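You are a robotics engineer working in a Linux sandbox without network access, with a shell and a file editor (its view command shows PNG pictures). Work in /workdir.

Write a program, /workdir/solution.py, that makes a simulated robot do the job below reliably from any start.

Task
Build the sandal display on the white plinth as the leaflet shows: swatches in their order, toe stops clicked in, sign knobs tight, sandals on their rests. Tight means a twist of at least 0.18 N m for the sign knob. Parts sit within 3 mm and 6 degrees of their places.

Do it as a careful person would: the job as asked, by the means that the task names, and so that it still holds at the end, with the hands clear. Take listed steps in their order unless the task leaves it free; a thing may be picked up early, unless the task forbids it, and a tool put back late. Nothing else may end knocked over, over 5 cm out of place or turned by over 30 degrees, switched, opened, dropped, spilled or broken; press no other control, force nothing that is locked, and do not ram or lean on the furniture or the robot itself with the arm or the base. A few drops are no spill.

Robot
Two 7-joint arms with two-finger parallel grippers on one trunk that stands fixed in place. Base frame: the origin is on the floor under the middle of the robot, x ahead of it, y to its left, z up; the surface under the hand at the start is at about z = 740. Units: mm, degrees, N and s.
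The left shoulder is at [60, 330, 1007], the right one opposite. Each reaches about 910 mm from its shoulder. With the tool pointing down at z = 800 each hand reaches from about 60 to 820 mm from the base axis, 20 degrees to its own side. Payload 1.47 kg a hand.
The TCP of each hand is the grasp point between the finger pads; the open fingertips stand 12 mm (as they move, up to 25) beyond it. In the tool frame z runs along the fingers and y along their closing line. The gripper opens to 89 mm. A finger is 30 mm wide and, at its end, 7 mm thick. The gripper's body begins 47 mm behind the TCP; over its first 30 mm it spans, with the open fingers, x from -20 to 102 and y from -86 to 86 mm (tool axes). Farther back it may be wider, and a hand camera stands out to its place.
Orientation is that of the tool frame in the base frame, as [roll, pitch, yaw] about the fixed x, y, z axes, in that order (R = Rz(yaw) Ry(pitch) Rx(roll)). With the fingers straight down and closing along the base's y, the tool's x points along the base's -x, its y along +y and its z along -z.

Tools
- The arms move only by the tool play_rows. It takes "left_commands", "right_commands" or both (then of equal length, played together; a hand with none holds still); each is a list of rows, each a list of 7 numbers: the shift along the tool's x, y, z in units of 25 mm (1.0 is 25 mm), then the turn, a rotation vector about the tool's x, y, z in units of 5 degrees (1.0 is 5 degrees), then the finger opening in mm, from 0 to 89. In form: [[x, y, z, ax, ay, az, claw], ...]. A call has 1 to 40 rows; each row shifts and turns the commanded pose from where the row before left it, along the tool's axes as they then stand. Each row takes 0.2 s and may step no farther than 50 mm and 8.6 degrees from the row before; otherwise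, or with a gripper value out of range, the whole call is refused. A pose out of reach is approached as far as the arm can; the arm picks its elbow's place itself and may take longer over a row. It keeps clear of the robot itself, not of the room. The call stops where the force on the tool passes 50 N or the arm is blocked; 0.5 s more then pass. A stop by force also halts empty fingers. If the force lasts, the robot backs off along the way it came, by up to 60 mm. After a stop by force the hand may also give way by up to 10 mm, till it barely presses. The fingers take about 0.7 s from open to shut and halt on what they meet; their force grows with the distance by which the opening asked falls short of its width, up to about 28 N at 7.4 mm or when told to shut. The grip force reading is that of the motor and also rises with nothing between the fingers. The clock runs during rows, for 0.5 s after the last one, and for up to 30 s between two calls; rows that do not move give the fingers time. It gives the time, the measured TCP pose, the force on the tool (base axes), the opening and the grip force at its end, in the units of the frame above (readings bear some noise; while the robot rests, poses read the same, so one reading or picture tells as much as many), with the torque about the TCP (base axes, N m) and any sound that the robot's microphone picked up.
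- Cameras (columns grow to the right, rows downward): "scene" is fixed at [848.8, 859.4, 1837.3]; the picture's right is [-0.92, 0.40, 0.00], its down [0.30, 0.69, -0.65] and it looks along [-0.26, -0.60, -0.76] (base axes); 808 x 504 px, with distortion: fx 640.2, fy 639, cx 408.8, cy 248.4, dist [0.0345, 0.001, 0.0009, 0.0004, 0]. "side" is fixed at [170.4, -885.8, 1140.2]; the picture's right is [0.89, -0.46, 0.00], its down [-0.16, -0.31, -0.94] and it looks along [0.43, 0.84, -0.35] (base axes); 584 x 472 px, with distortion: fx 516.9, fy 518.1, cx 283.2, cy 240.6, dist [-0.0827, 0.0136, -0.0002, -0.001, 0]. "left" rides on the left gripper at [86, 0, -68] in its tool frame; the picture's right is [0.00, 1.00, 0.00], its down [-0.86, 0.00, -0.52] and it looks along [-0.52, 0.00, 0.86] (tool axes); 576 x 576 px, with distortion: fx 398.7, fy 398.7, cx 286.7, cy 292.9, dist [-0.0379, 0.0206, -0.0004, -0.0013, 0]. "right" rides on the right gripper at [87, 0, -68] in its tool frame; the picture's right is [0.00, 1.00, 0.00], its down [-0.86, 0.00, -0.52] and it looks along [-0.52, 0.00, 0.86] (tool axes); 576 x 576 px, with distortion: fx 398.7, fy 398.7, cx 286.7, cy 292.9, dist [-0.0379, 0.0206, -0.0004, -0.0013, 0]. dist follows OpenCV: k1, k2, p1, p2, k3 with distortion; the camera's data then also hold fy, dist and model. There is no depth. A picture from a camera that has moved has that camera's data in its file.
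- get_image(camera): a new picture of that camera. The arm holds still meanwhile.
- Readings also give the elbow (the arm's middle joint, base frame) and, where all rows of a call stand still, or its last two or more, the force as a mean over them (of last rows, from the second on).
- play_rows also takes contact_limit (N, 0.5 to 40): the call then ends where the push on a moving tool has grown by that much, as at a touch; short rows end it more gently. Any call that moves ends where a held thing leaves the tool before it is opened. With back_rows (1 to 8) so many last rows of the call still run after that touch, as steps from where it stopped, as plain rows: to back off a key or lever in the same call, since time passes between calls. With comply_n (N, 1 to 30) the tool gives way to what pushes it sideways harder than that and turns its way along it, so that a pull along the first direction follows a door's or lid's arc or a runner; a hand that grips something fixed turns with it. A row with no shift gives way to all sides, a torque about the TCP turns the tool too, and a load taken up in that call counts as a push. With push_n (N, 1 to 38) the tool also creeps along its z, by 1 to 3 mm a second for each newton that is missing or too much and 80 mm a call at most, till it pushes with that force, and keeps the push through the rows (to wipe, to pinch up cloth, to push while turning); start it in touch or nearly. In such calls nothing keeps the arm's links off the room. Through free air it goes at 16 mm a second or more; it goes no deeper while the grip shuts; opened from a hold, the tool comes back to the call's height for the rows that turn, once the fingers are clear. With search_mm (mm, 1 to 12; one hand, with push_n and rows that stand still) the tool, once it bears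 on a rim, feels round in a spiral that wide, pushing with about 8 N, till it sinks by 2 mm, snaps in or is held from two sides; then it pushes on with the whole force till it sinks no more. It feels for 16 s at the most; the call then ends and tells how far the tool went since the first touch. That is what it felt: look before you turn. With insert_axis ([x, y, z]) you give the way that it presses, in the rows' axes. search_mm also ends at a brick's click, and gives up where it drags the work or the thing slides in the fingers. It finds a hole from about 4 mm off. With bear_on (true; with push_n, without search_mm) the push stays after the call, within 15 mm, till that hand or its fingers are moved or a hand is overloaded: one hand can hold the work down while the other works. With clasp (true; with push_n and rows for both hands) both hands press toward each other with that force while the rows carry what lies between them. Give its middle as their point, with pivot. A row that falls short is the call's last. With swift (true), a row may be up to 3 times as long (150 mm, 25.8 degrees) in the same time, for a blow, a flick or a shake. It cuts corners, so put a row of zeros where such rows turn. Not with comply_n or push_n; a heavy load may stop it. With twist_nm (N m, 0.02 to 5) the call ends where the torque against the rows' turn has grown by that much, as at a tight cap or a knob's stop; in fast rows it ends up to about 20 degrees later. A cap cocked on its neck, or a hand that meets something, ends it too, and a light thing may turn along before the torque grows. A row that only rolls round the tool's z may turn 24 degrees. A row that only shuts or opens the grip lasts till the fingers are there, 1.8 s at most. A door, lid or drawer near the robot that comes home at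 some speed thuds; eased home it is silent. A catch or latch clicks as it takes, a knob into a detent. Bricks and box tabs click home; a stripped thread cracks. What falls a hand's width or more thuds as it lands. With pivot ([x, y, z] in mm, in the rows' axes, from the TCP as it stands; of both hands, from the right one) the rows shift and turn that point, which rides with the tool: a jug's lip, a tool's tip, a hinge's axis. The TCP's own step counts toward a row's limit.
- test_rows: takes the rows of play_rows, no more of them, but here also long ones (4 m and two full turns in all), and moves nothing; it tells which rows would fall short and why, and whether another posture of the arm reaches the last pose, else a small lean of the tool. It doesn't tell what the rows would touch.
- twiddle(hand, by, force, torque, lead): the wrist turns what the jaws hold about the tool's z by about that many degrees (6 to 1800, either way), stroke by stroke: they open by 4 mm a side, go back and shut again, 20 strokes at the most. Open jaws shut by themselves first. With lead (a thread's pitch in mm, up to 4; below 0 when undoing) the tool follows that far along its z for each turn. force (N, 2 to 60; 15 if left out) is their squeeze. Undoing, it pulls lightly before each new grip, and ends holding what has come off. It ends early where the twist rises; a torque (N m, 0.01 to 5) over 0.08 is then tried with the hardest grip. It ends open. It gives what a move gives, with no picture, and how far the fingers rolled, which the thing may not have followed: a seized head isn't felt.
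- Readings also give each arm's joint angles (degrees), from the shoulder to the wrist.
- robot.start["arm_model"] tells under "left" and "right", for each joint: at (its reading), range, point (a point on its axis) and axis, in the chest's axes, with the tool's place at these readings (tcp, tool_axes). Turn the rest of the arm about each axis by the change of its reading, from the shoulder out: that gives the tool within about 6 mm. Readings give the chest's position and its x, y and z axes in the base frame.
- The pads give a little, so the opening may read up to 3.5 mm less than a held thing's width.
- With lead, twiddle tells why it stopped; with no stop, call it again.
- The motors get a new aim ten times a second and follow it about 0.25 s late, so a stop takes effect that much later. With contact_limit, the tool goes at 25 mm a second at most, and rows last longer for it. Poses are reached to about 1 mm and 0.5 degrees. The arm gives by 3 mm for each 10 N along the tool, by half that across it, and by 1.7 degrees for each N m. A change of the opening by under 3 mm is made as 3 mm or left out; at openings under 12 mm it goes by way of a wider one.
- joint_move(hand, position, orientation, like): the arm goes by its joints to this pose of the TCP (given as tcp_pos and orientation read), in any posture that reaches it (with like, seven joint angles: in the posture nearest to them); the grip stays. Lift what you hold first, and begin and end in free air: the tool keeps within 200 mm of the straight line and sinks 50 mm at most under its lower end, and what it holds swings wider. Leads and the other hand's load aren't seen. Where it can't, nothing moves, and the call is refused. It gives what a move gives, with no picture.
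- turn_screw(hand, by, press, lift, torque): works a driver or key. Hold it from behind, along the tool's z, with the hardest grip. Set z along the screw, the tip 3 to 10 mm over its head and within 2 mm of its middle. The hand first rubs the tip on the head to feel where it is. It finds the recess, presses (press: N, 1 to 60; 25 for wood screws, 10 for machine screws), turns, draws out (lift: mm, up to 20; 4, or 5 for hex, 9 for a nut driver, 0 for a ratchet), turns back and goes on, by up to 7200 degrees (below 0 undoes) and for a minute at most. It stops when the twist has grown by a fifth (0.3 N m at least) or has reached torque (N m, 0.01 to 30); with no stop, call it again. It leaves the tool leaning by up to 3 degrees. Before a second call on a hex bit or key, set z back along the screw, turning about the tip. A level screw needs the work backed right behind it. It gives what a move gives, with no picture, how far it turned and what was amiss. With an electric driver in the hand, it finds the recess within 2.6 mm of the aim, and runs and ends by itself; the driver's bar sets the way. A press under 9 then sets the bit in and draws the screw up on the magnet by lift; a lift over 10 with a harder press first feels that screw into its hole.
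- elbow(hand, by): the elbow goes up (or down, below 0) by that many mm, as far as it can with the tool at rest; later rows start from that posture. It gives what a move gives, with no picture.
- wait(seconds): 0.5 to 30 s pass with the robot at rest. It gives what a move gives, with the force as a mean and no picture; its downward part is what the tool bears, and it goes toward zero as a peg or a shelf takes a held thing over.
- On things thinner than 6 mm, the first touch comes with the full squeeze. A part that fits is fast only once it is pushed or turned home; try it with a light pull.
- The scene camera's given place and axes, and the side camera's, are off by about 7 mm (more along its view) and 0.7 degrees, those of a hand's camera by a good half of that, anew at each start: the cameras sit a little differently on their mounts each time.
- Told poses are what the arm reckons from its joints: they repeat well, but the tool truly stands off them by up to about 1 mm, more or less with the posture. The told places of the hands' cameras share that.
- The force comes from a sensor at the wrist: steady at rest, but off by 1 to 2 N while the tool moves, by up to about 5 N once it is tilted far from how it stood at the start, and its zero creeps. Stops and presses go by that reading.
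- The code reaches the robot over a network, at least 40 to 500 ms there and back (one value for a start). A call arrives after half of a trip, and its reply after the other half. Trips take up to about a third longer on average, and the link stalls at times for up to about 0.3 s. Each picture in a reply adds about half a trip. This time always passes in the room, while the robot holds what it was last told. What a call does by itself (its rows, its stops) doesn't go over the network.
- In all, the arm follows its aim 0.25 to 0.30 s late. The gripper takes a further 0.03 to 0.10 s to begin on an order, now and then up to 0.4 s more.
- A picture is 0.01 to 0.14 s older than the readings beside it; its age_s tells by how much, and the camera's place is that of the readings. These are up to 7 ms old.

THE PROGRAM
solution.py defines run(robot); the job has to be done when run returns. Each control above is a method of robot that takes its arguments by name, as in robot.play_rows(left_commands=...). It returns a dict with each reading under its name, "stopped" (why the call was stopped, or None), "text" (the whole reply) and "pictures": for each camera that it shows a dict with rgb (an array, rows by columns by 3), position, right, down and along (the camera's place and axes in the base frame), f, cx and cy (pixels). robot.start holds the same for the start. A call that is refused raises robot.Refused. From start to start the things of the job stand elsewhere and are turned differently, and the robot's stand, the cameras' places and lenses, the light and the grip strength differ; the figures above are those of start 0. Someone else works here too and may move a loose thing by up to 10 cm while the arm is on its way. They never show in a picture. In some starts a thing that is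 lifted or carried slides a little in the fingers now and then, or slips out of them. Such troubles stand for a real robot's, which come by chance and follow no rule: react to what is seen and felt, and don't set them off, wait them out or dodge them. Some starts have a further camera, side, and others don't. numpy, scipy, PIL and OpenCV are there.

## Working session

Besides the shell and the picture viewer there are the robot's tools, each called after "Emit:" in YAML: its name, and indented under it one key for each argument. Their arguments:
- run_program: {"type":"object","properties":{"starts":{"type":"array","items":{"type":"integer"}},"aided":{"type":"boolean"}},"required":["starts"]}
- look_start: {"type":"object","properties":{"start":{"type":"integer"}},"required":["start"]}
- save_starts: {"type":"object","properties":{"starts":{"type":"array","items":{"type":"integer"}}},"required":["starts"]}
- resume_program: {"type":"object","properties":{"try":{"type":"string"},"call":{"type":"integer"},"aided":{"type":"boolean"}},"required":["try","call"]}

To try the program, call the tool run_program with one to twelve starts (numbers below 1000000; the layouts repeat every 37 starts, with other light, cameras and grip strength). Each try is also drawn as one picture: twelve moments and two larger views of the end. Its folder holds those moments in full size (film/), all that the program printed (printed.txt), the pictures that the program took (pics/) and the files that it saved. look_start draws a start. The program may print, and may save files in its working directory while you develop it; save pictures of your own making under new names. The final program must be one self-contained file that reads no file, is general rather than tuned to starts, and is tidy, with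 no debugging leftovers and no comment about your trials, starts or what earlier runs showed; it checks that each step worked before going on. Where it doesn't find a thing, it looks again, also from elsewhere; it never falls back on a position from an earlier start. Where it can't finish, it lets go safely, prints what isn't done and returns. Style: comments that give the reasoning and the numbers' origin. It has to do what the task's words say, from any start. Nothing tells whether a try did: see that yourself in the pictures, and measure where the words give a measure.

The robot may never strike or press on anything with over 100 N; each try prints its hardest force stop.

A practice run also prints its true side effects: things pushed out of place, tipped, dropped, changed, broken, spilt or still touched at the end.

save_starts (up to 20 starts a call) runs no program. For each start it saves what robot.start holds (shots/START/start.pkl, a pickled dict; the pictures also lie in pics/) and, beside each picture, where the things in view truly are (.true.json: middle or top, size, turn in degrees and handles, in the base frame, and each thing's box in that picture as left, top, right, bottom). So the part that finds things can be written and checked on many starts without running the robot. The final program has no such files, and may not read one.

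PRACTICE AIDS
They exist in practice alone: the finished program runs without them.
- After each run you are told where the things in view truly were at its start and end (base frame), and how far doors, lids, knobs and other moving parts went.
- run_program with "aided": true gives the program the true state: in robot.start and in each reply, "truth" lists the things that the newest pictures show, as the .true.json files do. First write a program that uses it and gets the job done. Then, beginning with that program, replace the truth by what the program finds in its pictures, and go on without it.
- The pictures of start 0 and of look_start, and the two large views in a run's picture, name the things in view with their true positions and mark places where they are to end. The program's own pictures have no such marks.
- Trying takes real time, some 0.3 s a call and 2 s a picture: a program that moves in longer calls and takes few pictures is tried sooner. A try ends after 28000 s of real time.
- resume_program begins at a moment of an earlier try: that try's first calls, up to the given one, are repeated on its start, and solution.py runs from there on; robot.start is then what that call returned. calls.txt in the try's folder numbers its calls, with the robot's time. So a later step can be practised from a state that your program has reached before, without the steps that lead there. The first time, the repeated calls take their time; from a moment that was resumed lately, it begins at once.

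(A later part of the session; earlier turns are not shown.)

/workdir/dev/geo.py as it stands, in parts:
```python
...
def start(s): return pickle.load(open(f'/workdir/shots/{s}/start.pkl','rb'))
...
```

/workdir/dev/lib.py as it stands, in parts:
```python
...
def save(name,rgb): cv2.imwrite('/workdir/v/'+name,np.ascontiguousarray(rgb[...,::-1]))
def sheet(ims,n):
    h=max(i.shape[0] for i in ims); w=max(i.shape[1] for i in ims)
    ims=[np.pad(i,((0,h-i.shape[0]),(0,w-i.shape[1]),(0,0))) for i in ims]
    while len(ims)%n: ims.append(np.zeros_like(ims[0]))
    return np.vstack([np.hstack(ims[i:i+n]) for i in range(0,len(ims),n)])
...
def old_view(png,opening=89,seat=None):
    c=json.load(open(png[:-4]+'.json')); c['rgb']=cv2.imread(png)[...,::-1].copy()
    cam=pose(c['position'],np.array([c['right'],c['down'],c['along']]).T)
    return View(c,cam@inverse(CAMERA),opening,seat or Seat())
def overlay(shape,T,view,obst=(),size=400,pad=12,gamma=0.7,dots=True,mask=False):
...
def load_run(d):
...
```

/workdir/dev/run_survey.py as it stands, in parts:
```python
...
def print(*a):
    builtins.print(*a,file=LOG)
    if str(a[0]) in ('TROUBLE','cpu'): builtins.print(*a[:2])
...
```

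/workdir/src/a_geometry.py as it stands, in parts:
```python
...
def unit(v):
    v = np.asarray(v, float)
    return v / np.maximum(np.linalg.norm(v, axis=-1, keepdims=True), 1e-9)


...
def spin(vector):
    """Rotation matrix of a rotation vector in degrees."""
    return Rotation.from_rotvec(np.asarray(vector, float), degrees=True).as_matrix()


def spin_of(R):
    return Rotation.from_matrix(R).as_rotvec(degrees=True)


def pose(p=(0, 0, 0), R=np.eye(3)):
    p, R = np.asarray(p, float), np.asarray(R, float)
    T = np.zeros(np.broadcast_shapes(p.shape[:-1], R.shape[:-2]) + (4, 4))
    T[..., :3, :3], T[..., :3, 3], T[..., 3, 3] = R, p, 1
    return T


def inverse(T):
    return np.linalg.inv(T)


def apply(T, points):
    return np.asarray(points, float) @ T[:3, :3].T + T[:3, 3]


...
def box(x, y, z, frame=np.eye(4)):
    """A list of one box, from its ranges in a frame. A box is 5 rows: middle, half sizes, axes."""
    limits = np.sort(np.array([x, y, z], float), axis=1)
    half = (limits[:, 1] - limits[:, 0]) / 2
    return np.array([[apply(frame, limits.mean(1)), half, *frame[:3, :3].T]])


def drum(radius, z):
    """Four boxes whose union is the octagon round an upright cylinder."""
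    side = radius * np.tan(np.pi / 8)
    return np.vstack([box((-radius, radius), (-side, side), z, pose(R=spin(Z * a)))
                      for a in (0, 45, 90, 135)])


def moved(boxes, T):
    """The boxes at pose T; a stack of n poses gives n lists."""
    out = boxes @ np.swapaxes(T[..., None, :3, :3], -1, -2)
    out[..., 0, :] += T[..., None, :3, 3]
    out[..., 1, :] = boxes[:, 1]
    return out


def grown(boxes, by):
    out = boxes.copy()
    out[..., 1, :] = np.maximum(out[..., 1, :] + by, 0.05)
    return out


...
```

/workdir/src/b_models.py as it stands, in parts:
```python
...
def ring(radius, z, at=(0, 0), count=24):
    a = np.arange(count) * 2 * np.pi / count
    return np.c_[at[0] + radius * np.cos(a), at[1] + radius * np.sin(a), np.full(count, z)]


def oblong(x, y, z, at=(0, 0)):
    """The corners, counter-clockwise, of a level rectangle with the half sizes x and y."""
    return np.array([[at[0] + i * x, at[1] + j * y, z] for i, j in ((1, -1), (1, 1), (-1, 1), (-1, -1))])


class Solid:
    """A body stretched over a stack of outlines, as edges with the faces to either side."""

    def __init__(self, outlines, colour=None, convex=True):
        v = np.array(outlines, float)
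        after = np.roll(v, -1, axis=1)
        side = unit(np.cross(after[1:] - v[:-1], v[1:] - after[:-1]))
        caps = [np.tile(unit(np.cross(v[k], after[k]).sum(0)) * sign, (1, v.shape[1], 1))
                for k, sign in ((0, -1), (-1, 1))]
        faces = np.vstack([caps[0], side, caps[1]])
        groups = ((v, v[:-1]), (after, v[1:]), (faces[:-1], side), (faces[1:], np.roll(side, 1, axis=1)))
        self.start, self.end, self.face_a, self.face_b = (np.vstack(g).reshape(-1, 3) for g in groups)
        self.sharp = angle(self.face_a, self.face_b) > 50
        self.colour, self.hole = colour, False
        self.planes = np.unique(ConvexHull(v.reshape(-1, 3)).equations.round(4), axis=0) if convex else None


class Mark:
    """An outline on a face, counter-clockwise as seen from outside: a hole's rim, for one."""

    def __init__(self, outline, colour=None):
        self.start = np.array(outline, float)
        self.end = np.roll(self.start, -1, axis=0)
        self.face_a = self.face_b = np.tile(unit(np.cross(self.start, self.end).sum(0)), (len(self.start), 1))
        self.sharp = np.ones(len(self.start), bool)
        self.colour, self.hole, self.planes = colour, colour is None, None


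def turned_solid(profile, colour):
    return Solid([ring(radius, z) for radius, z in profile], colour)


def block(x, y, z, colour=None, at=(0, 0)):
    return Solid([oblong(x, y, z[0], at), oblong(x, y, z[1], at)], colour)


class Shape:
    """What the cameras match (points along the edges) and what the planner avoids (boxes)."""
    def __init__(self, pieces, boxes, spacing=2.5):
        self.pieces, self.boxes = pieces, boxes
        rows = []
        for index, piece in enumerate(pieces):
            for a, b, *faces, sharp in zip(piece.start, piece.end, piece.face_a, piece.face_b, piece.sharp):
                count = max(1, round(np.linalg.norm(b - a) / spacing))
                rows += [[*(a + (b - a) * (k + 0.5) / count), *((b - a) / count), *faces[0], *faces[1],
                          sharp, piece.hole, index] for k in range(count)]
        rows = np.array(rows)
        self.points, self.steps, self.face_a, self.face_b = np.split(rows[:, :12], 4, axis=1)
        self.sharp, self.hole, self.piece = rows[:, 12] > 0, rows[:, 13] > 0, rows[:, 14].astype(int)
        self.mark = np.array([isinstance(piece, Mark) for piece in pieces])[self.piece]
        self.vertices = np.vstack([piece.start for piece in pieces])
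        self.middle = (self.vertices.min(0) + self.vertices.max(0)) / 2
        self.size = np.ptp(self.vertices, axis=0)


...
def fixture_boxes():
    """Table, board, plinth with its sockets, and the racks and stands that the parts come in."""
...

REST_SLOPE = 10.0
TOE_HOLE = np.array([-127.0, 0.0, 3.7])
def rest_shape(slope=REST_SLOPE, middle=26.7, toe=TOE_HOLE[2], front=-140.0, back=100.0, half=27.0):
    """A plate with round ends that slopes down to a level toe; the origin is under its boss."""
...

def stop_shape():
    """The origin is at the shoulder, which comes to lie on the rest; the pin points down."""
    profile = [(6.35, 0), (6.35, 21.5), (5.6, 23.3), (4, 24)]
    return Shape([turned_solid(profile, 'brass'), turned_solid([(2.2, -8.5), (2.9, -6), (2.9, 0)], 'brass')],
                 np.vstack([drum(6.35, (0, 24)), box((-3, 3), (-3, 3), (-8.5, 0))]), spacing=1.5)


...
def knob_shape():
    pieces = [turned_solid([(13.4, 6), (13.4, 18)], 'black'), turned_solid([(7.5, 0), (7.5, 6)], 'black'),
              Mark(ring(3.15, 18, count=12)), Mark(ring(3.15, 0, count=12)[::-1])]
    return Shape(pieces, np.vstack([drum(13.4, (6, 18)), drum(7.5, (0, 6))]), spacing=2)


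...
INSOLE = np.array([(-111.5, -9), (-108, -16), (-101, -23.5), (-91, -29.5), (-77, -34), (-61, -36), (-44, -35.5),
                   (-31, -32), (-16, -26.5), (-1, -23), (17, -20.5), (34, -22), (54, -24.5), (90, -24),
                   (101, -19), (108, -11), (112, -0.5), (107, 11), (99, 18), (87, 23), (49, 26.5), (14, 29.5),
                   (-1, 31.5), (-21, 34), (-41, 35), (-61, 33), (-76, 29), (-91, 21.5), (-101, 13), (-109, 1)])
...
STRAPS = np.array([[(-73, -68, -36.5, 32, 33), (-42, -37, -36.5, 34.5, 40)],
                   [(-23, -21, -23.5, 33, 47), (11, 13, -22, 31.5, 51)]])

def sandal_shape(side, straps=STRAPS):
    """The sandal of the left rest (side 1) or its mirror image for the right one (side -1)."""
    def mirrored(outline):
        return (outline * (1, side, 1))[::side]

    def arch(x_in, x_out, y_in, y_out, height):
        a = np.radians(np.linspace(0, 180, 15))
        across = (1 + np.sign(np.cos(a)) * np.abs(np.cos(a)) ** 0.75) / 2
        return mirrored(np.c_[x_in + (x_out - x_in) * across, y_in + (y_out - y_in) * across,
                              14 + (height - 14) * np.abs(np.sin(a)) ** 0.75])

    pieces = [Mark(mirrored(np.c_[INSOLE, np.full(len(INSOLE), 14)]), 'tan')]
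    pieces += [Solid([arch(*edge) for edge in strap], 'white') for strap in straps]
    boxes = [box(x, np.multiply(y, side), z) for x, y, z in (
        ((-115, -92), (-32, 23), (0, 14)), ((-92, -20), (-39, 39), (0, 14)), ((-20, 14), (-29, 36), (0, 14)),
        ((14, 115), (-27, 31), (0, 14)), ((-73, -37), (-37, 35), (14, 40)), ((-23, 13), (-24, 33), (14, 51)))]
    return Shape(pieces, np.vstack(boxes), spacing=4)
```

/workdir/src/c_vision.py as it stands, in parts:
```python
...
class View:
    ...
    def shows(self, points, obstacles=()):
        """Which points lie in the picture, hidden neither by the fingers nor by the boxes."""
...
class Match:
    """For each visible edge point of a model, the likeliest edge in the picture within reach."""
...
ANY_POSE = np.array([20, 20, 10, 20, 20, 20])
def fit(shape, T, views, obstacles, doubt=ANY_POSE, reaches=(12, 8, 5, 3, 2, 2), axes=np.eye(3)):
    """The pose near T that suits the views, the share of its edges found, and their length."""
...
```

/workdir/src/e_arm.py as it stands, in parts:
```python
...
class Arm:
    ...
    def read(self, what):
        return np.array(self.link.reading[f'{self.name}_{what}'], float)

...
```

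View /workdir/v/a.png

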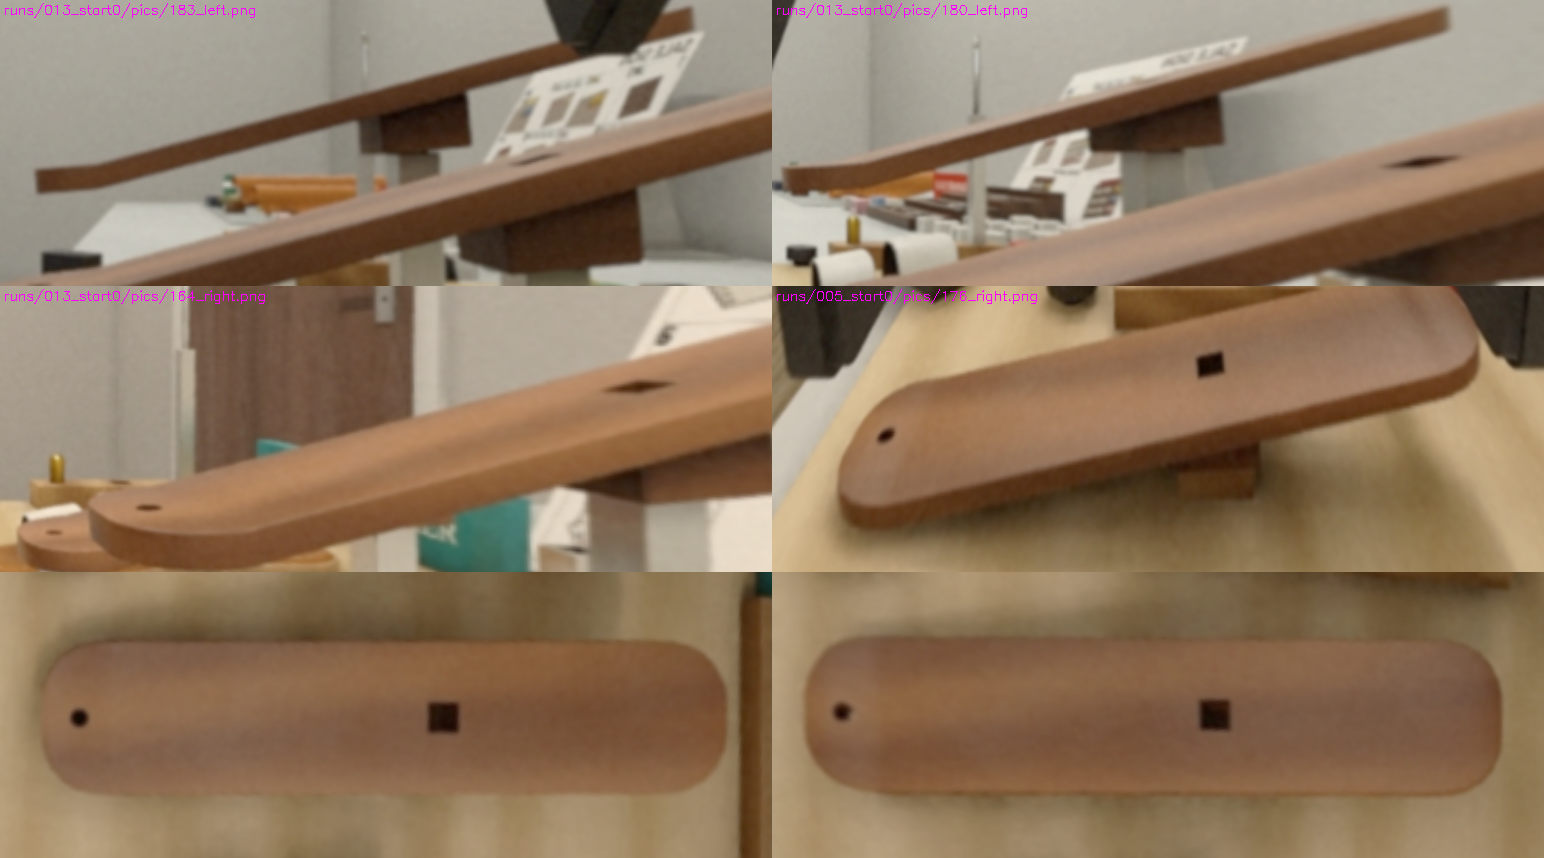

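```bash
cd /workdir; cat > dev/opt.py <<'E'
exec(open('/workdir/dev/lib.py').read())
def descend(make,P,steps,cases,rounds=3,doubt=ANY_POSE):
    "cases: [T,views,obst]; coordinate descent on mean edge support"
    def score(P,refit=True):
        S=make(P); tot=0
        for c in cases:
            T,s,l=fit(S,c[0],c[1],c[2],c[3] if len(c)>3 else doubt,(3,2) if refit else ())
            # sharper measure
            ms=[Match(S,T,v,grown(c[2],-0.8) if len(c[2]) else (),2) for v in c[1]]
            tot+=sum((m.length*m.strength*np.exp(-.5*(m.offset/0.9)**2)).sum() for m in ms)/(sum(m.length.sum() for m in ms)+20)
        return tot/len(cases)
    P=dict(P)
    for r in range(rounds):
        for c in cases: c[0]=fit(make(P),c[0],c[1],c[2],c[3] if len(c)>3 else doubt,(6,4,3,2,2))[0]
        best=score(P)
        for k,st in steps.items():
            st=st/(1.6**r)
            for sg in (1,-1):
                moved_=False
                while True:
                    Q=dict(P); Q[k]=P[k]+sg*st; s=score(Q)
                    if s>best+1e-4: best,P,moved_=s,Q,True
                    else: break
                if moved_: break
        print(r,round(best,3),{k:round(v,2) for k,v in P.items()},flush=True)
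    return P
kit0,V0,T0=load_run('runs/021_start0')
def olds(pattern,pts,maxd=400,n=6):
    out=[]
    for p in sorted(glob.glob(pattern)):
        if not p.endswith(('left.png','right.png')): continue
        v=old_view(p,seat=V0[0].seat if 'left' in p else V0[3].seat); v.name=p
        if v.shows(np.atleast_2d(pts)).mean()>.6 and np.linalg.norm(v.eye-np.atleast_2d(pts).mean(0))<maxd: out.append(v)
    out.sort(key=lambda v:np.linalg.norm(v.eye-np.atleast_2d(pts).mean(0)))
    return out[:n]
E
cat > /tmp/t1.py <<'E'
exec(open('/workdir/dev/opt.py').read())
def make(P):
    tan=np.tan(np.radians(P['slope']))
    def lift(o,by=0.): return np.c_[o[:,:2],P['mid']+np.maximum(o[:,0],P['kink'])*tan+by]
    a=np.radians(np.linspace(0,90,6)); r=P['r']; o=[]
    for k,(cx,cy) in enumerate(((P['back']-r,27-r),(P['front']+r,27-r),(P['front']+r,r-27),(P['back']-r,r-27))):
        o+=list(np.c_[cx+r*np.cos(a+k*np.pi/2),cy+r*np.sin(a+k*np.pi/2)])
    o=np.array(o)
    pcs=[Solid([lift(o,-P['t']),lift(o)],'brown'),block(P['bx'],P['by'],(0,16),'brown'),Mark(lift(oblong(P['sq'],P['sq'],0))),Mark(lift(ring(P['hr'],0,(P['hx'],0),12)))]
    return Shape(pcs,box((0,1),(0,1),(0,1)),5)
fx=moved(fixture_boxes(),kit0)
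cases=[]
for s in (1,-1):
    T=kit0@pose((-9.5,325*s,-4),spin(Y*-3.5)); pts=apply(T,[(-120,0,5),(0,0,25),(90,0,40)])
    cases.append([T,olds('runs/005_start0/pics/*.png',pts,400,5),fx])
for s,h in ((1,55),(-1,85)):
    T=kit0@pose((0,50*s,h),spin(Y*-5)); pts=apply(T,[(-120,0,5),(0,0,25),(90,0,40)])
    other=moved(rest_shape().boxes,kit0@pose((0,-50*s,140-h),spin(Y*-5)))
    cases.append([T,olds('runs/013_start0/pics/1[68]*.png',pts,400,6),np.vstack([fx,other])])
print([[v.name[-13:] for v in c[1]] for c in cases])
P=descend(make,dict(slope=10,mid=26.7,kink=-117,r=21,back=100,front=-140,t=8,bx=15,by=15,sq=5,hr=3.1,hx=-127),dict(slope=.4,mid=1,kink=3,r=1,back=.6,front=.6,t=.4,bx=1,by=1,sq=.3,hr=.2,hx=.5),cases)
for c in cases:
    K=inverse(kit0)@c[0]; print(K[:3,3].round(1),spin_of(K[:3,:3]).round(1))
save('a.png',sheet([overlay(make(P),c[0],v,c[2],size=400) for c in cases for v in c[1][:3]],4))
E
time python /tmp/t1.py
```

```text
[['/056_left.png', '/068_left.png', '/074_left.png', '/080_left.png', '/050_left.png'], ['153_right.png', '164_right.png', '170_right.png', '176_right.png', '147_right.png'], ['/183_left.png', '/180_left.png', '161_right.png', '164_right.png'], ['161_right.png', '164_right.png', '/180_left.png', '/183_left.png']]
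0 0.538 {'slope': 10.8, 'mid': 25.7, 'kink': -117, 'r': 22.0, 'back': 100.6, 'front': -140.6, 't': 8, 'bx': 16.0, 'by': 15, 'sq': 5, 'hr': 3.1, 'hx': -127}
1 0.549 {'slope': 10.3, 'mid': 25.07, 'kink': -115.12, 'r': 22.0, 'back': 100.22, 'front': -140.6, 't': 8.25, 'bx': 16.0, 'by': 15.62, 'sq': 5, 'hr': 3.1, 'hx': -127}
2 0.55 {'slope': 10.46, 'mid': 25.07, 'kink': -115.12, 'r': 22.0, 'back': 100.22, 'front': -140.6, 't': 8.25, 'bx': 15.61, 'by': 15.62, 'sq': 5, 'hr': 3.1, 'hx': -127}
[-10.7 324.6  -2. ] [ 0.9 -2.6  0.2]
[  -9.  -324.4   -2.5] [ 0.6 -2.6  0. ]
[-1.8 48.9 57.1] [ 0.1 -5.  -0. ]
[ -2.7 -50.1  86.6] [ 0.4 -4.8 -0.2]
real	0m10.908s
user	0m10.839s
sys	0m0.186s
```

View /workdir/v/a.png

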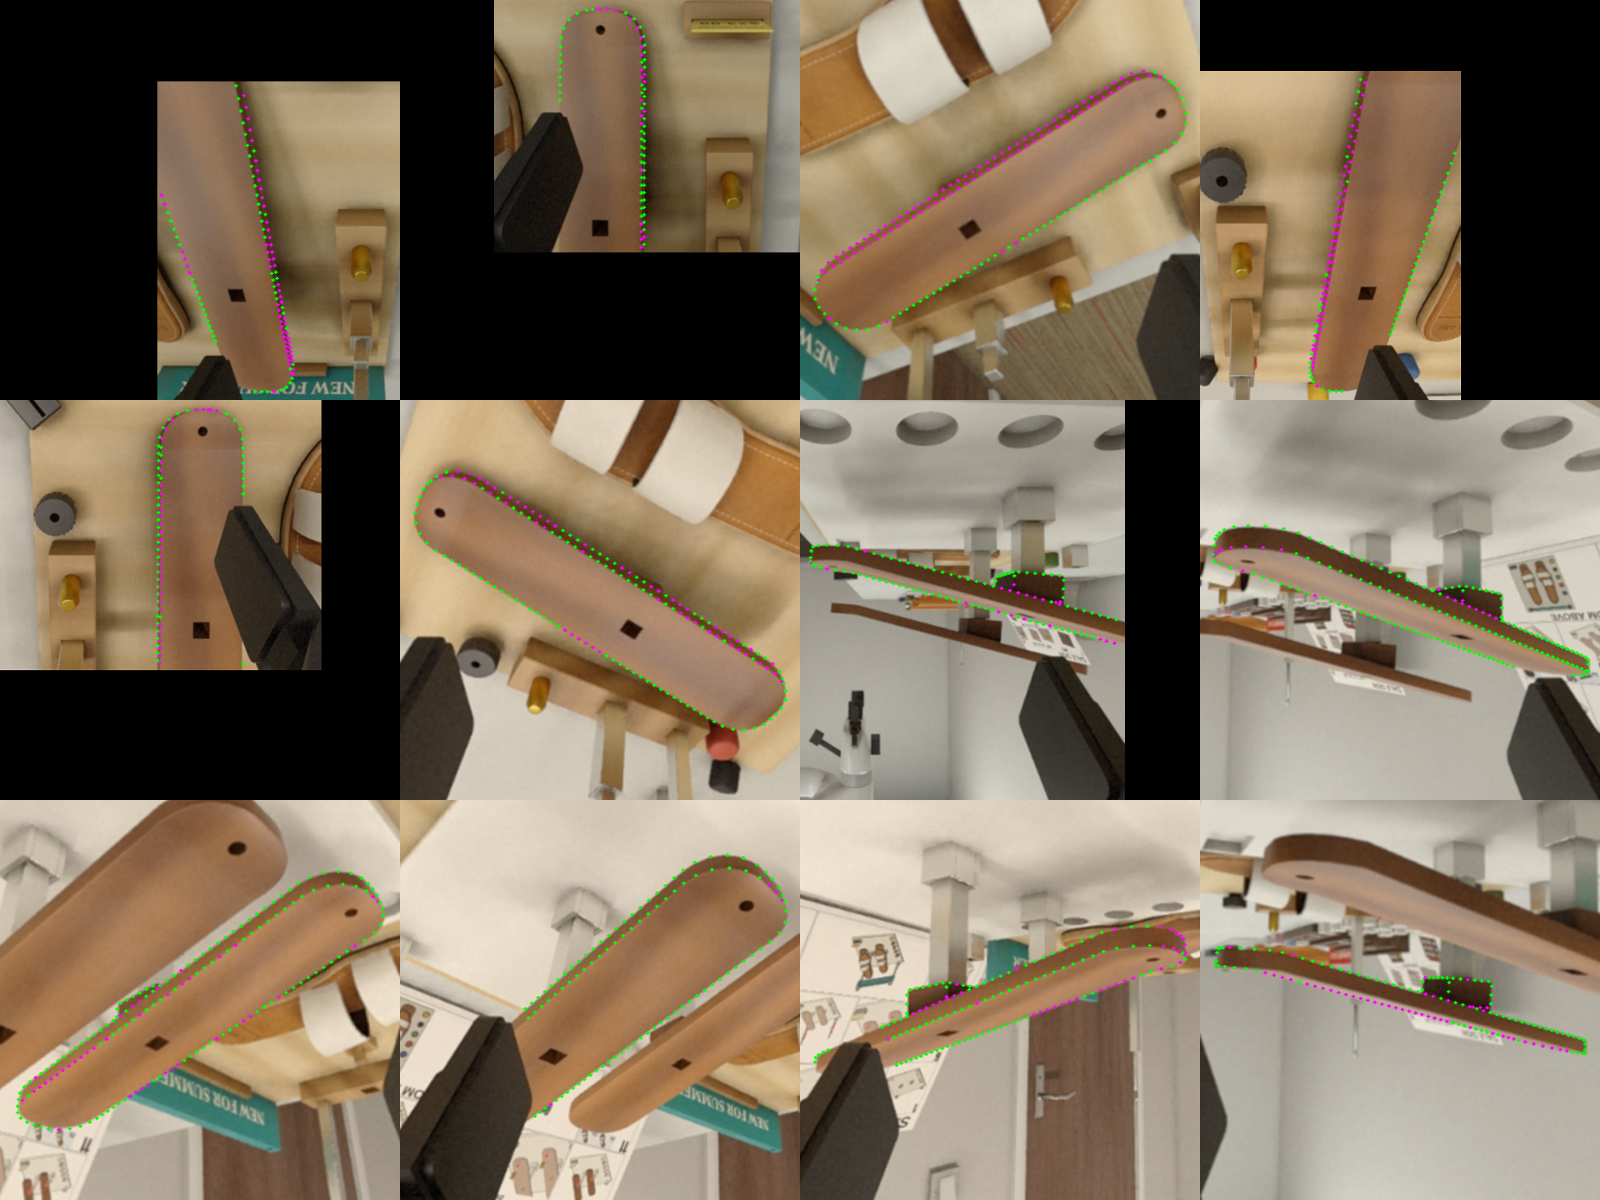

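```bash
cd /workdir; python - <<'E'
import re
s=open('src/b_models.py').read()
s=s.replace('''    def __init__(self, outlines, colour=None, convex=True):''','''    def __init__(self, outlines, colour=None):''')
s=s.replace('''        self.planes = np.unique(ConvexHull(v.reshape(-1, 3)).equations.round(4), axis=0) if convex else None
''','''        self.planes = hull_planes(v.reshape(-1, 3))            # what lies behind these is hidden
''')
s=s.replace('''class Solid:''','''def hull_planes(points):
    return np.unique(ConvexHull(points).equations.round(4), axis=0)


class Solid:''')
a=s.index('REST_SLOPE = 10.0'); b=s.index('def stop_shape')
s=s[:a]+'''REST_SLOPE, REST_KINK = 10.4, -115.0


def rest_top(x):
    """Height of a rest's top over the foot of its boss: a slope that ends in a level toe."""
    return 26.0 + np.maximum(x, REST_KINK) * np.tan(np.radians(REST_SLOPE))


TOE_HOLE = np.array([-127.0, 0.0, rest_top(-127.0)])


def rest_shape():
    def on_top(outline, by=0.0):
        return np.c_[outline[:, :2], rest_top(outline[:, 0]) + by]

    corner = ring(22, 0, count=20)
    outline = np.vstack([corner[:6] + (78.2, 5, 0), (REST_KINK, 27, 0), corner[5:11] + (-118.4, 5, 0),
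                         corner[10:16] + (-118.4, -5, 0), (REST_KINK, -27, 0),
                         corner[[15, 16, 17, 18, 19, 0]] + (78.2, -5, 0)])
    plate = Solid([on_top(outline, -8.2), on_top(outline)], 'brown')
    plate.planes = hull_planes(plate.start[plate.start[:, 0] >= REST_KINK])
    pieces = [plate, block(15.5, 15.5, (0, 15), 'brown'),
              Mark(on_top(oblong(5, 5, 0))), Mark(on_top(ring(3.1, 0, TOE_HOLE, 12)))]
    boxes = [box((-118, 102), (-27, 27), (-8, 0), pose((0, 0, rest_top(0)), spin(Y * -REST_SLOPE))),
             box((-140, -112), (-27, 27), (TOE_HOLE[2] - 8, TOE_HOLE[2])), box((-15.5, 15.5), (-15.5, 15.5), (0, 20))]
    return Shape(pieces, np.vstack(boxes), spacing=4)


'''+s[b:]
open('src/b_models.py','w').write(s)
E
cat > /tmp/t1.py <<'E'
exec(open('/workdir/dev/opt.py').read())
keys=['s%d%d%d'%(i,j,k) for i in range(2) for j in range(2) for k in range(5)]
fx=moved(fixture_boxes(),kit0)
for s in (1,):
    def make(P): return sandal_shape(s,np.array([P[k] for k in keys]).reshape(2,2,5))
    T=kit0@pose((-30,220*s,-16)); pts=apply(T,[(-70,0,35),(0,0,50),(40,0,14)])
    D=np.array([20,20,1,.3,.3,20])
    cases=[[T,olds('runs/005_start0/pics/*.png',pts,330,7),fx,D]]
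    for d in ('023_start7','023_start28','021_start13'):
        k,V,_=load_run('runs/'+d); cases.append([k@pose((-30,220*s,-16)),V[:3],moved(fixture_boxes(),k),D])
    P=descend(make,dict(zip(keys,STRAPS.ravel())),dict.fromkeys(keys,2.0),cases,4)
print(np.array([P[k] for k in keys]).reshape(2,2,5).round(1).tolist())
K=inverse(kit0)@cases[0][0]; print(K[:3,3].round(1),spin_of(K[:3,:3]).round(1))
save('a.png',sheet([overlay(make(P),c[0],v,c[2],size=400) for c in cases for v in c[1]][:12],4))
E
time python /tmp/t1.py | cut -c1-200
```

```text
0 0.434 {'s000': np.float64(-73.0), 's001': np.float64(-68.0), 's002': np.float64(-36.5), 's003': np.float64(36.0), 's004': np.float64(33.0), 's010': np.float64(-42.0), 's011': np.float64(-37.0), 's01
1 0.444 {'s000': np.float64(-73.0), 's001': np.float64(-68.0), 's002': np.float64(-36.5), 's003': np.float64(36.0), 's004': np.float64(34.25), 's010': np.float64(-42.0), 's011': np.float64(-37.0), 's0
2 0.46 {'s000': np.float64(-73.78), 's001': np.float64(-68.78), 's002': np.float64(-36.5), 's003': np.float64(35.22), 's004': np.float64(35.03), 's010': np.float64(-42.0), 's011': np.float64(-37.0), '
3 0.47 {'s000': np.float64(-73.78), 's001': np.float64(-68.78), 's002': np.float64(-36.5), 's003': np.float64(35.22), 's004': np.float64(35.52), 's010': np.float64(-42.49), 's011': np.float64(-37.49),
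[[[-73.8, -68.8, -36.5, 35.2, 35.5], [-42.5, -37.5, -37.0, 35.8, 39.3]], [[-26.2, -22.6, -23.5, 33.7, 46.3], [10.5, 13.0, -22.8, 32.8, 51.0]]]
[-30.1 219.  -14.6] [ 0.4 -0.5  0.6]
real	0m23.414s
user	0m22.920s
sys	0m0.345s
```

View /workdir/v/a.png

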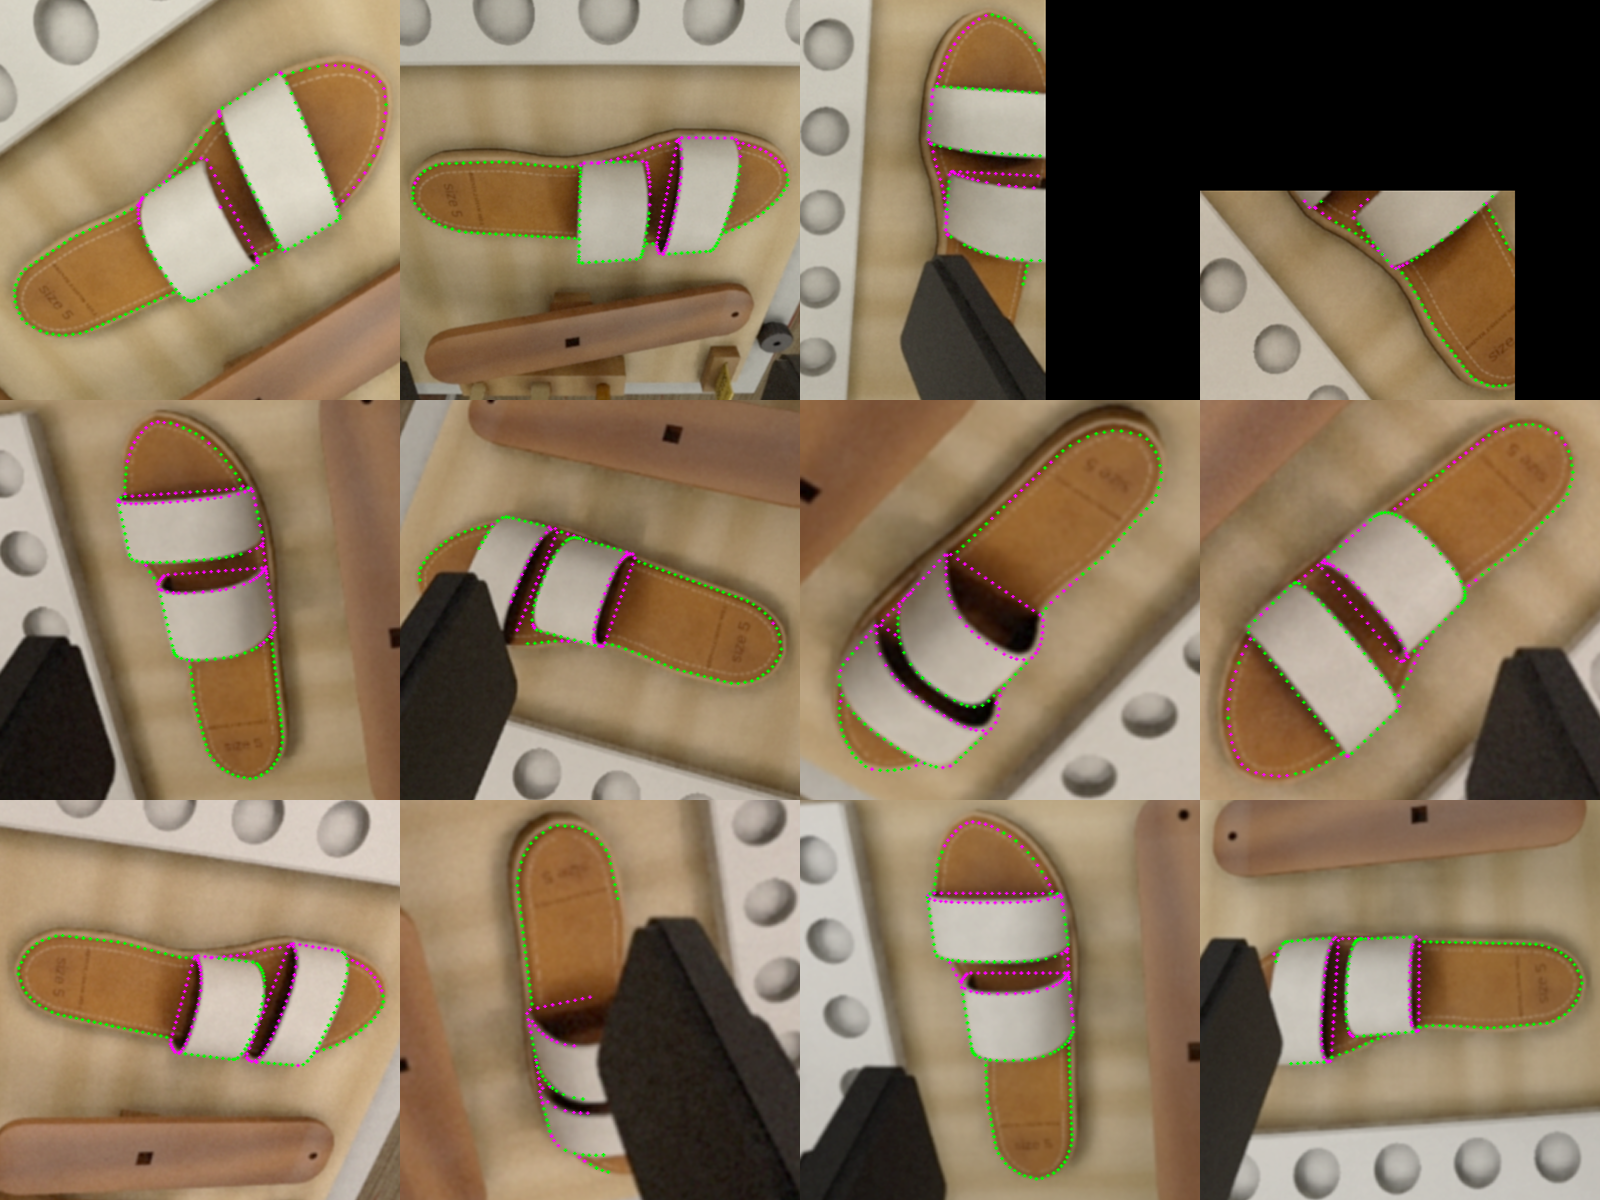

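```bash
cd /workdir; python - <<'E'
s=open('src/b_models.py').read()
s=s.replace('''class Mark:''','''class Band(Solid):
    """A strap: an arch between two outlines. It is open, so its rims count as outlines on its face."""

    def __init__(self, first, second, colour):
        super().__init__([first, second], colour)
        count = len(first)
        near, far = slice(0, count), slice(count, 2 * count)
        self.face_a[near], self.face_b[far] = self.face_b[near], self.face_a[far]
        self.start[far], self.end[far] = self.end[far].copy(), self.start[far].copy()
        for name in ('start', 'end', 'face_a', 'face_b', 'sharp'):
            setattr(self, name, np.delete(getattr(self, name), [count - 1, 2 * count - 1], axis=0))


class Mark:''')
s=s.replace("self.mark = np.array([isinstance(piece, Mark) for piece in pieces])[self.piece]","self.mark = self.sharp & (self.face_a == self.face_b).all(1)")
s=s.replace("Solid([arch(*edge) for edge in strap], 'white')","Band(arch(*strap[0]), arch(*strap[1]), 'white')")
s=s.replace("def sandal_shape(side, straps=STRAPS):","def sandal_shape(side, straps=STRAPS, power=0.75, top=14, insole=INSOLE):")
s=s.replace("** 0.75","** power").replace("np.c_[INSOLE, np.full(len(INSOLE), 14)]","np.c_[insole, np.full(len(insole), top)]")
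open('src/b_models.py','w').write(s)
E
cat > /tmp/t1.py <<'E'
exec(open('/workdir/dev/opt.py').read())
keys=['s%d%d%d'%(i,j,k) for i in range(2) for j in range(2) for k in range(5)]
fx=moved(fixture_boxes(),kit0)
S0=np.array([[[-73.8, -68.8, -36.5, 35.2, 35.5], [-42.5, -37.5, -37.0, 35.8, 39.3]], [[-26.2, -22.6, -23.5, 33.7, 46.3], [10.5, 13.0, -22.8, 32.8, 51.0]]])
nrm=unit((np.roll(INSOLE,-1,0)-np.roll(INSOLE,1,0))[:,::-1]*(1,-1))
ik=['i%d'%k for k in range(len(INSOLE))]
def ins(P): return INSOLE+nrm*np.array([P[k] for k in ik])[:,None]
s=1
def make(P): return sandal_shape(s,np.array([P[k] for k in keys]).reshape(2,2,5),P['pw'],P['top'],ins(P))
T=kit0@pose((-30,220*s,-16)); pts=apply(T,[(-70,0,35),(0,0,50),(40,0,14)])
D=np.array([20,20,.05,.05,.05,20])
cases=[[T,olds('runs/005_start0/pics/*.png',pts,380,8),fx,D]]
for d in ('023_start7','023_start28','021_start13','023_start32'):
    k,V,_=load_run('runs/'+d); cases.append([k@pose((-30,220*s,-16)),V[:3],moved(fixture_boxes(),k),D])
P=descend(make,dict(top=14,pw=.75,**dict(zip(keys,S0.ravel())),**dict.fromkeys(ik,0.)),dict(top=.6,pw=.06,**dict.fromkeys(keys,1.5),**dict.fromkeys(ik,.8)),cases,4)
print(np.array([P[k] for k in keys]).reshape(2,2,5).round(1).tolist()); print(P['top'],P['pw']); print((ins(P)*2).round().__truediv__(2).tolist())
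for c in cases[:1]:
  K=inverse(kit0)@c[0]; print(K[:3,3].round(1),spin_of(K[:3,:3]).round(1))
save('a.png',sheet([overlay(make(P),c[0],v,c[2],size=300) for c in cases for v in c[1]][:10],5))
E
time python /tmp/t1.py | cut -c1-600 | sed 's/{.*//'
```

```text
0 0.642 
1 0.653 
2 0.657 
3 0.664 
[[[-74.4, -69.5, -37.1, 35.4, 34.2], [-42.9, -37.5, -37.0, 35.8, 40.4]], [[-25.8, -23.6, -23.5, 33.3, 46.7], [10.5, 13.0, -23.7, 33.2, 51.0]]]
14.225 0.8334375
[[-111.0, -9.0], [-110.0, -17.5], [-102.0, -25.0], [-91.0, -29.5], [-77.0, -33.5], [-61.0, -36.0], [-44.0, -36.0], [-31.0, -32.0], [-16.0, -26.5], [-1.5, -21.5], [17.0, -20.5], [34.0, -22.0], [54.0, -25.5], [90.0, -24.5], [101.5, -19.5], [109.5, -12.0], [113.0, -0.5], [108.5, 12.0], [99.5, 18.5], [87.0, 23.0], [49.0, 26.5], [14.0, 30.5], [-1.0, 31.5], [-21.0, 32.5], [-41.0, 34.5], [-61.0, 33.0], [-76.5, 30.0], [-91.0, 21.5], [-101.0, 13.0], [-108.5, 0.5]]
[-30.1 219.7 -16. ] [ 0.  -0.   0.7]
real	1m7.272s
user	1m6.212s
sys	0m0.342s
```

View /workdir/v/a.png

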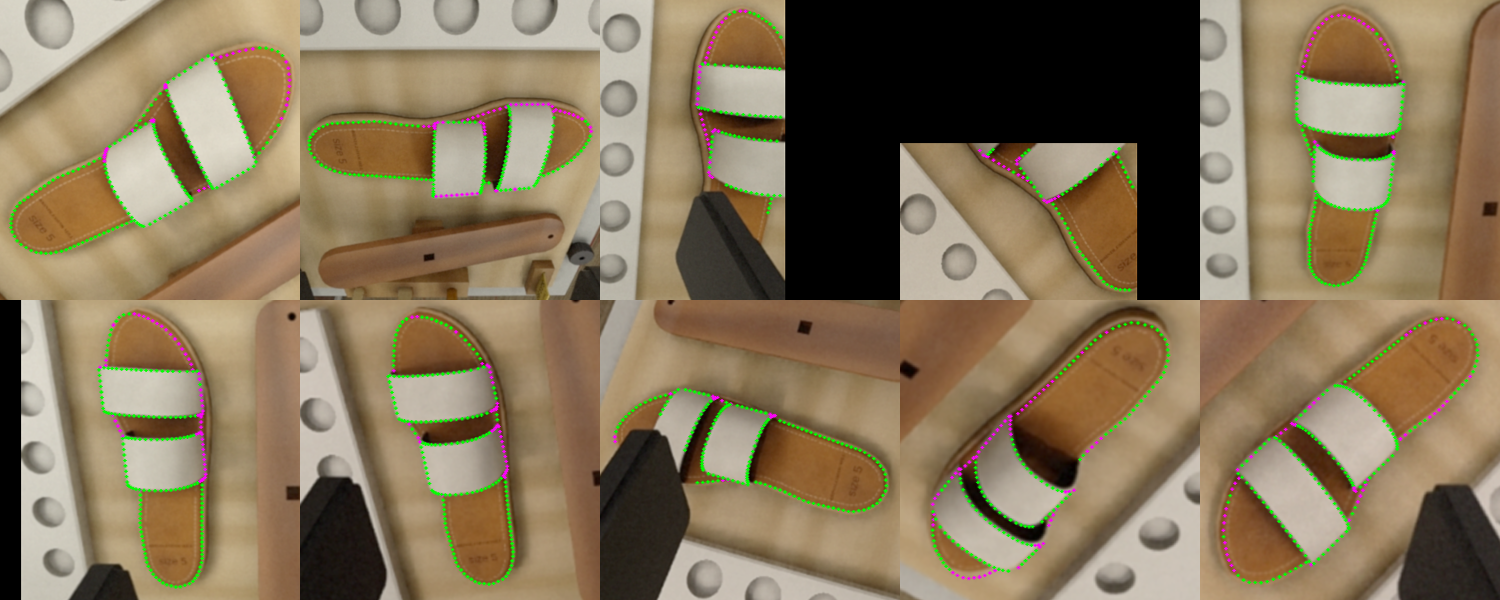

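```bash
cd /workdir; cat > /tmp/t1.py <<'E'
exec(open('/workdir/dev/opt.py').read())
fx=moved(fixture_boxes(),kit0)
S0=np.array([[[-74.4, -69.5, -37.1, 35.4, 34.2], [-42.9, -37.5, -37.0, 35.8, 40.4]], [[-25.8, -23.6, -23.5, 33.3, 46.7], [10.5, 13.0, -23.7, 33.2, 51.0]]])
nrm=unit((np.roll(INSOLE,-1,0)-np.roll(INSOLE,1,0))[:,::-1]*(1,-1))
ik=['i%d'%k for k in range(len(INSOLE))]
def ins(P): return INSOLE+nrm*np.array([P[k] for k in ik])[:,None]
def make(P):
    S=sandal_shape(1,S0,.83)
    I=ins(P); return Shape([Mark(np.c_[I,np.interp(I[:,0],(-112,-60,20,112),(P['z0'],P['z1'],P['z2'],P['z3']))],'tan')]+S.pieces[1:],S.boxes,4)
T=kit0@pose((-30,220,-16)); pts=apply(T,[(-70,0,35),(0,0,50),(40,0,14)])
D=np.array([20,20,.05,.05,.05,20])
cases=[[T,olds('runs/005_start0/pics/*.png',pts,380,8),fx,D]]
for d in ('023_start7','023_start28','021_start13','023_start32'):
    k,V,_=load_run('runs/'+d); cases.append([k@pose((-30,220,-16)),V[:3]+V[6:11],moved(fixture_boxes(),k),D])
P=descend(make,dict(z0=10,z1=10,z2=14,z3=14,**dict.fromkeys(ik,0.)),dict(z0=1.5,z1=1.5,z2=1,z3=1,**dict.fromkeys(ik,.8)),cases,3)
print([P['z%d'%k] for k in range(4)]); print((ins(P)*2).round().__truediv__(2).tolist())
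E
cat > /tmp/t2.py <<'E'
exec(open('/workdir/dev/opt.py').read())
fx=moved(fixture_boxes(),kit0)
# swatch, holder from close views
cs,ch=[],[]
for d in RUNS:
    k,V,T=load_run(d); f=moved(fixture_boxes(),k)
    for t in T:
        vs=[v for v in V[16:] if v.target==t['name']]
        if len(vs)<2: continue
        if 'swatch' in t['name'] and t['tilt']==0:
            cs.append([pose(np.array(t['centre'])-(0,0,12)),vs,f,np.array([5,5,1,.1,.1,.1]),t['name'].split()[0]])
        if 'holder' in t['name'] and t['tilt']==0:
            ch.append([pose(np.array(t['centre'])-(0,0,13),spin(Z*(t['yaw']+90))),vs,f,np.array([5,5,1,.1,.1,5])])
print(len(cs),[c[4] for c in cs],len(ch))
def mk(P):
    r,c,s=P['r'],P['c'],P['s']
    return Shape([turned_solid([(r-c,0),(r,c),(r,24-s),(r-P['k']*s,24-P['k']*s),(r-s,24)],'black')],drum(13,(0,24)))
descend(mk,dict(r=13,c=1,s=3,k=.29),dict(r=.15,c=.4,s=.5,k=.08),[c[:4] for c in cs if c[4]=='black'])
def mh(P):
    x,y,c,b=P['x'],P['y'],P['c'],P['b']
    return Shape([Solid([oblong(x-b,y-b,0),oblong(x,y,b),oblong(x,y,26-c),oblong(x-c,y-c,26)],'black'),Mark(oblong(P['sx'],P['sy'],26))],drum(13,(0,24)))
P=descend(mh,dict(x=12,y=25,c=.6,b=.6,sx=1.3,sy=22.5),dict(x=.2,y=.2,c=.25,b=.25,sx=.2,sy=.8),ch)
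ims=[overlay(mh(P),c[0],v,c[2],size=300,gamma=.45,dots=d) for c in ch[:3] for v in c[1][:1] for d in (0,1)]
def mkn(P):
    return Shape([turned_solid([(P['r'],P['h']),(P['r'],P['H'])],'black'),turned_solid([(P['b'],0),(P['b'],P['h'])],'black'),Mark(ring(P['o'],P['H'],count=12))],drum(13,(0,24)),2)
ck=[]
for p in ((-85,410),(-85,-410)):
    best=None
    vs=olds('runs/005_start0/pics/*.png',apply(kit0,(*p,0)),280,6)
    for dx in range(-30,31,10):
      for dy in range(-30,31,10):
        r=fit(knob_shape(),kit0@pose((p[0]+dx,p[1]+dy,-16)),vs,fx,np.array([20,20,5,.1,.1,.1]))
        if best is None or r[1]>best[1]: best=r
    print((inverse(kit0)@best[0])[:3,3],best[1:],len(vs))
    if best[1]>.3: ck.append([best[0],vs,fx,np.array([5,5,1,.1,.1,.1])])
P=descend(mkn,dict(r=13.4,h=6,H=18,b=7.5,o=3.15),dict(r=.2,h=.6,H=.5,b=.6,o=.2),ck)
for c in ck: print((inverse(kit0)@c[0])[:3,3])
ims+=[overlay(mkn(P),c[0],v,c[2],size=300,gamma=.45,dots=d) for c in ck for v in c[1][:3] for d in (0,1)]
save('a.png',sheet(ims,6))
E
(python /tmp/t1.py | cut -c1-700 | sed 's/{.*//' > /tmp/o1 &) ; python /tmp/t2.py; sleep 45; cat /tmp/o1
```

```text
8 ['black', 'black', 'black', 'black', 'black', 'black', 'black', 'black'] 6
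0 0.68 {'r': 12.7, 'c': 2.2, 's': 3, 'k': 0.29}
1 0.691 {'r': 12.79, 'c': 2.45, 's': 3, 'k': 0.29}
2 0.693 {'r': 12.85, 'c': 2.45, 's': 3.2, 'k': 0.29}
0 0.711 {'x': 11.8, 'y': 24.8, 'c': 0.6, 'b': 0.6, 'sx': 1.3, 'sy': 22.5}
1 0.711 {'x': 11.8, 'y': 24.8, 'c': 0.6, 'b': 0.6, 'sx': 1.3, 'sy': 22.5}
2 0.713 {'x': 11.88, 'y': 24.8, 'c': 0.8, 'b': 0.6, 'sx': 1.3, 'sy': 22.5}
[-61.78 420.97 -18.1 ] (np.float64(0.07096371047607306), np.float64(421.73995724478425)) 2
[ -80.32 -420.54  -13.46] (np.float64(0.5377736778857284), np.float64(525.8617191680336)) 2
0 0.487 {'r': 13.6, 'h': 5.4, 'H': 18, 'b': 7.5, 'o': 3.35}
1 0.487 {'r': 13.6, 'h': 5.4, 'H': 18.31, 'b': 7.5, 'o': 3.35}
2 0.489 {'r': 13.6, 'h': 5.4, 'H': 18.12, 'b': 7.5, 'o': 3.35}
[ -80.26 -420.49  -14.  ]
```

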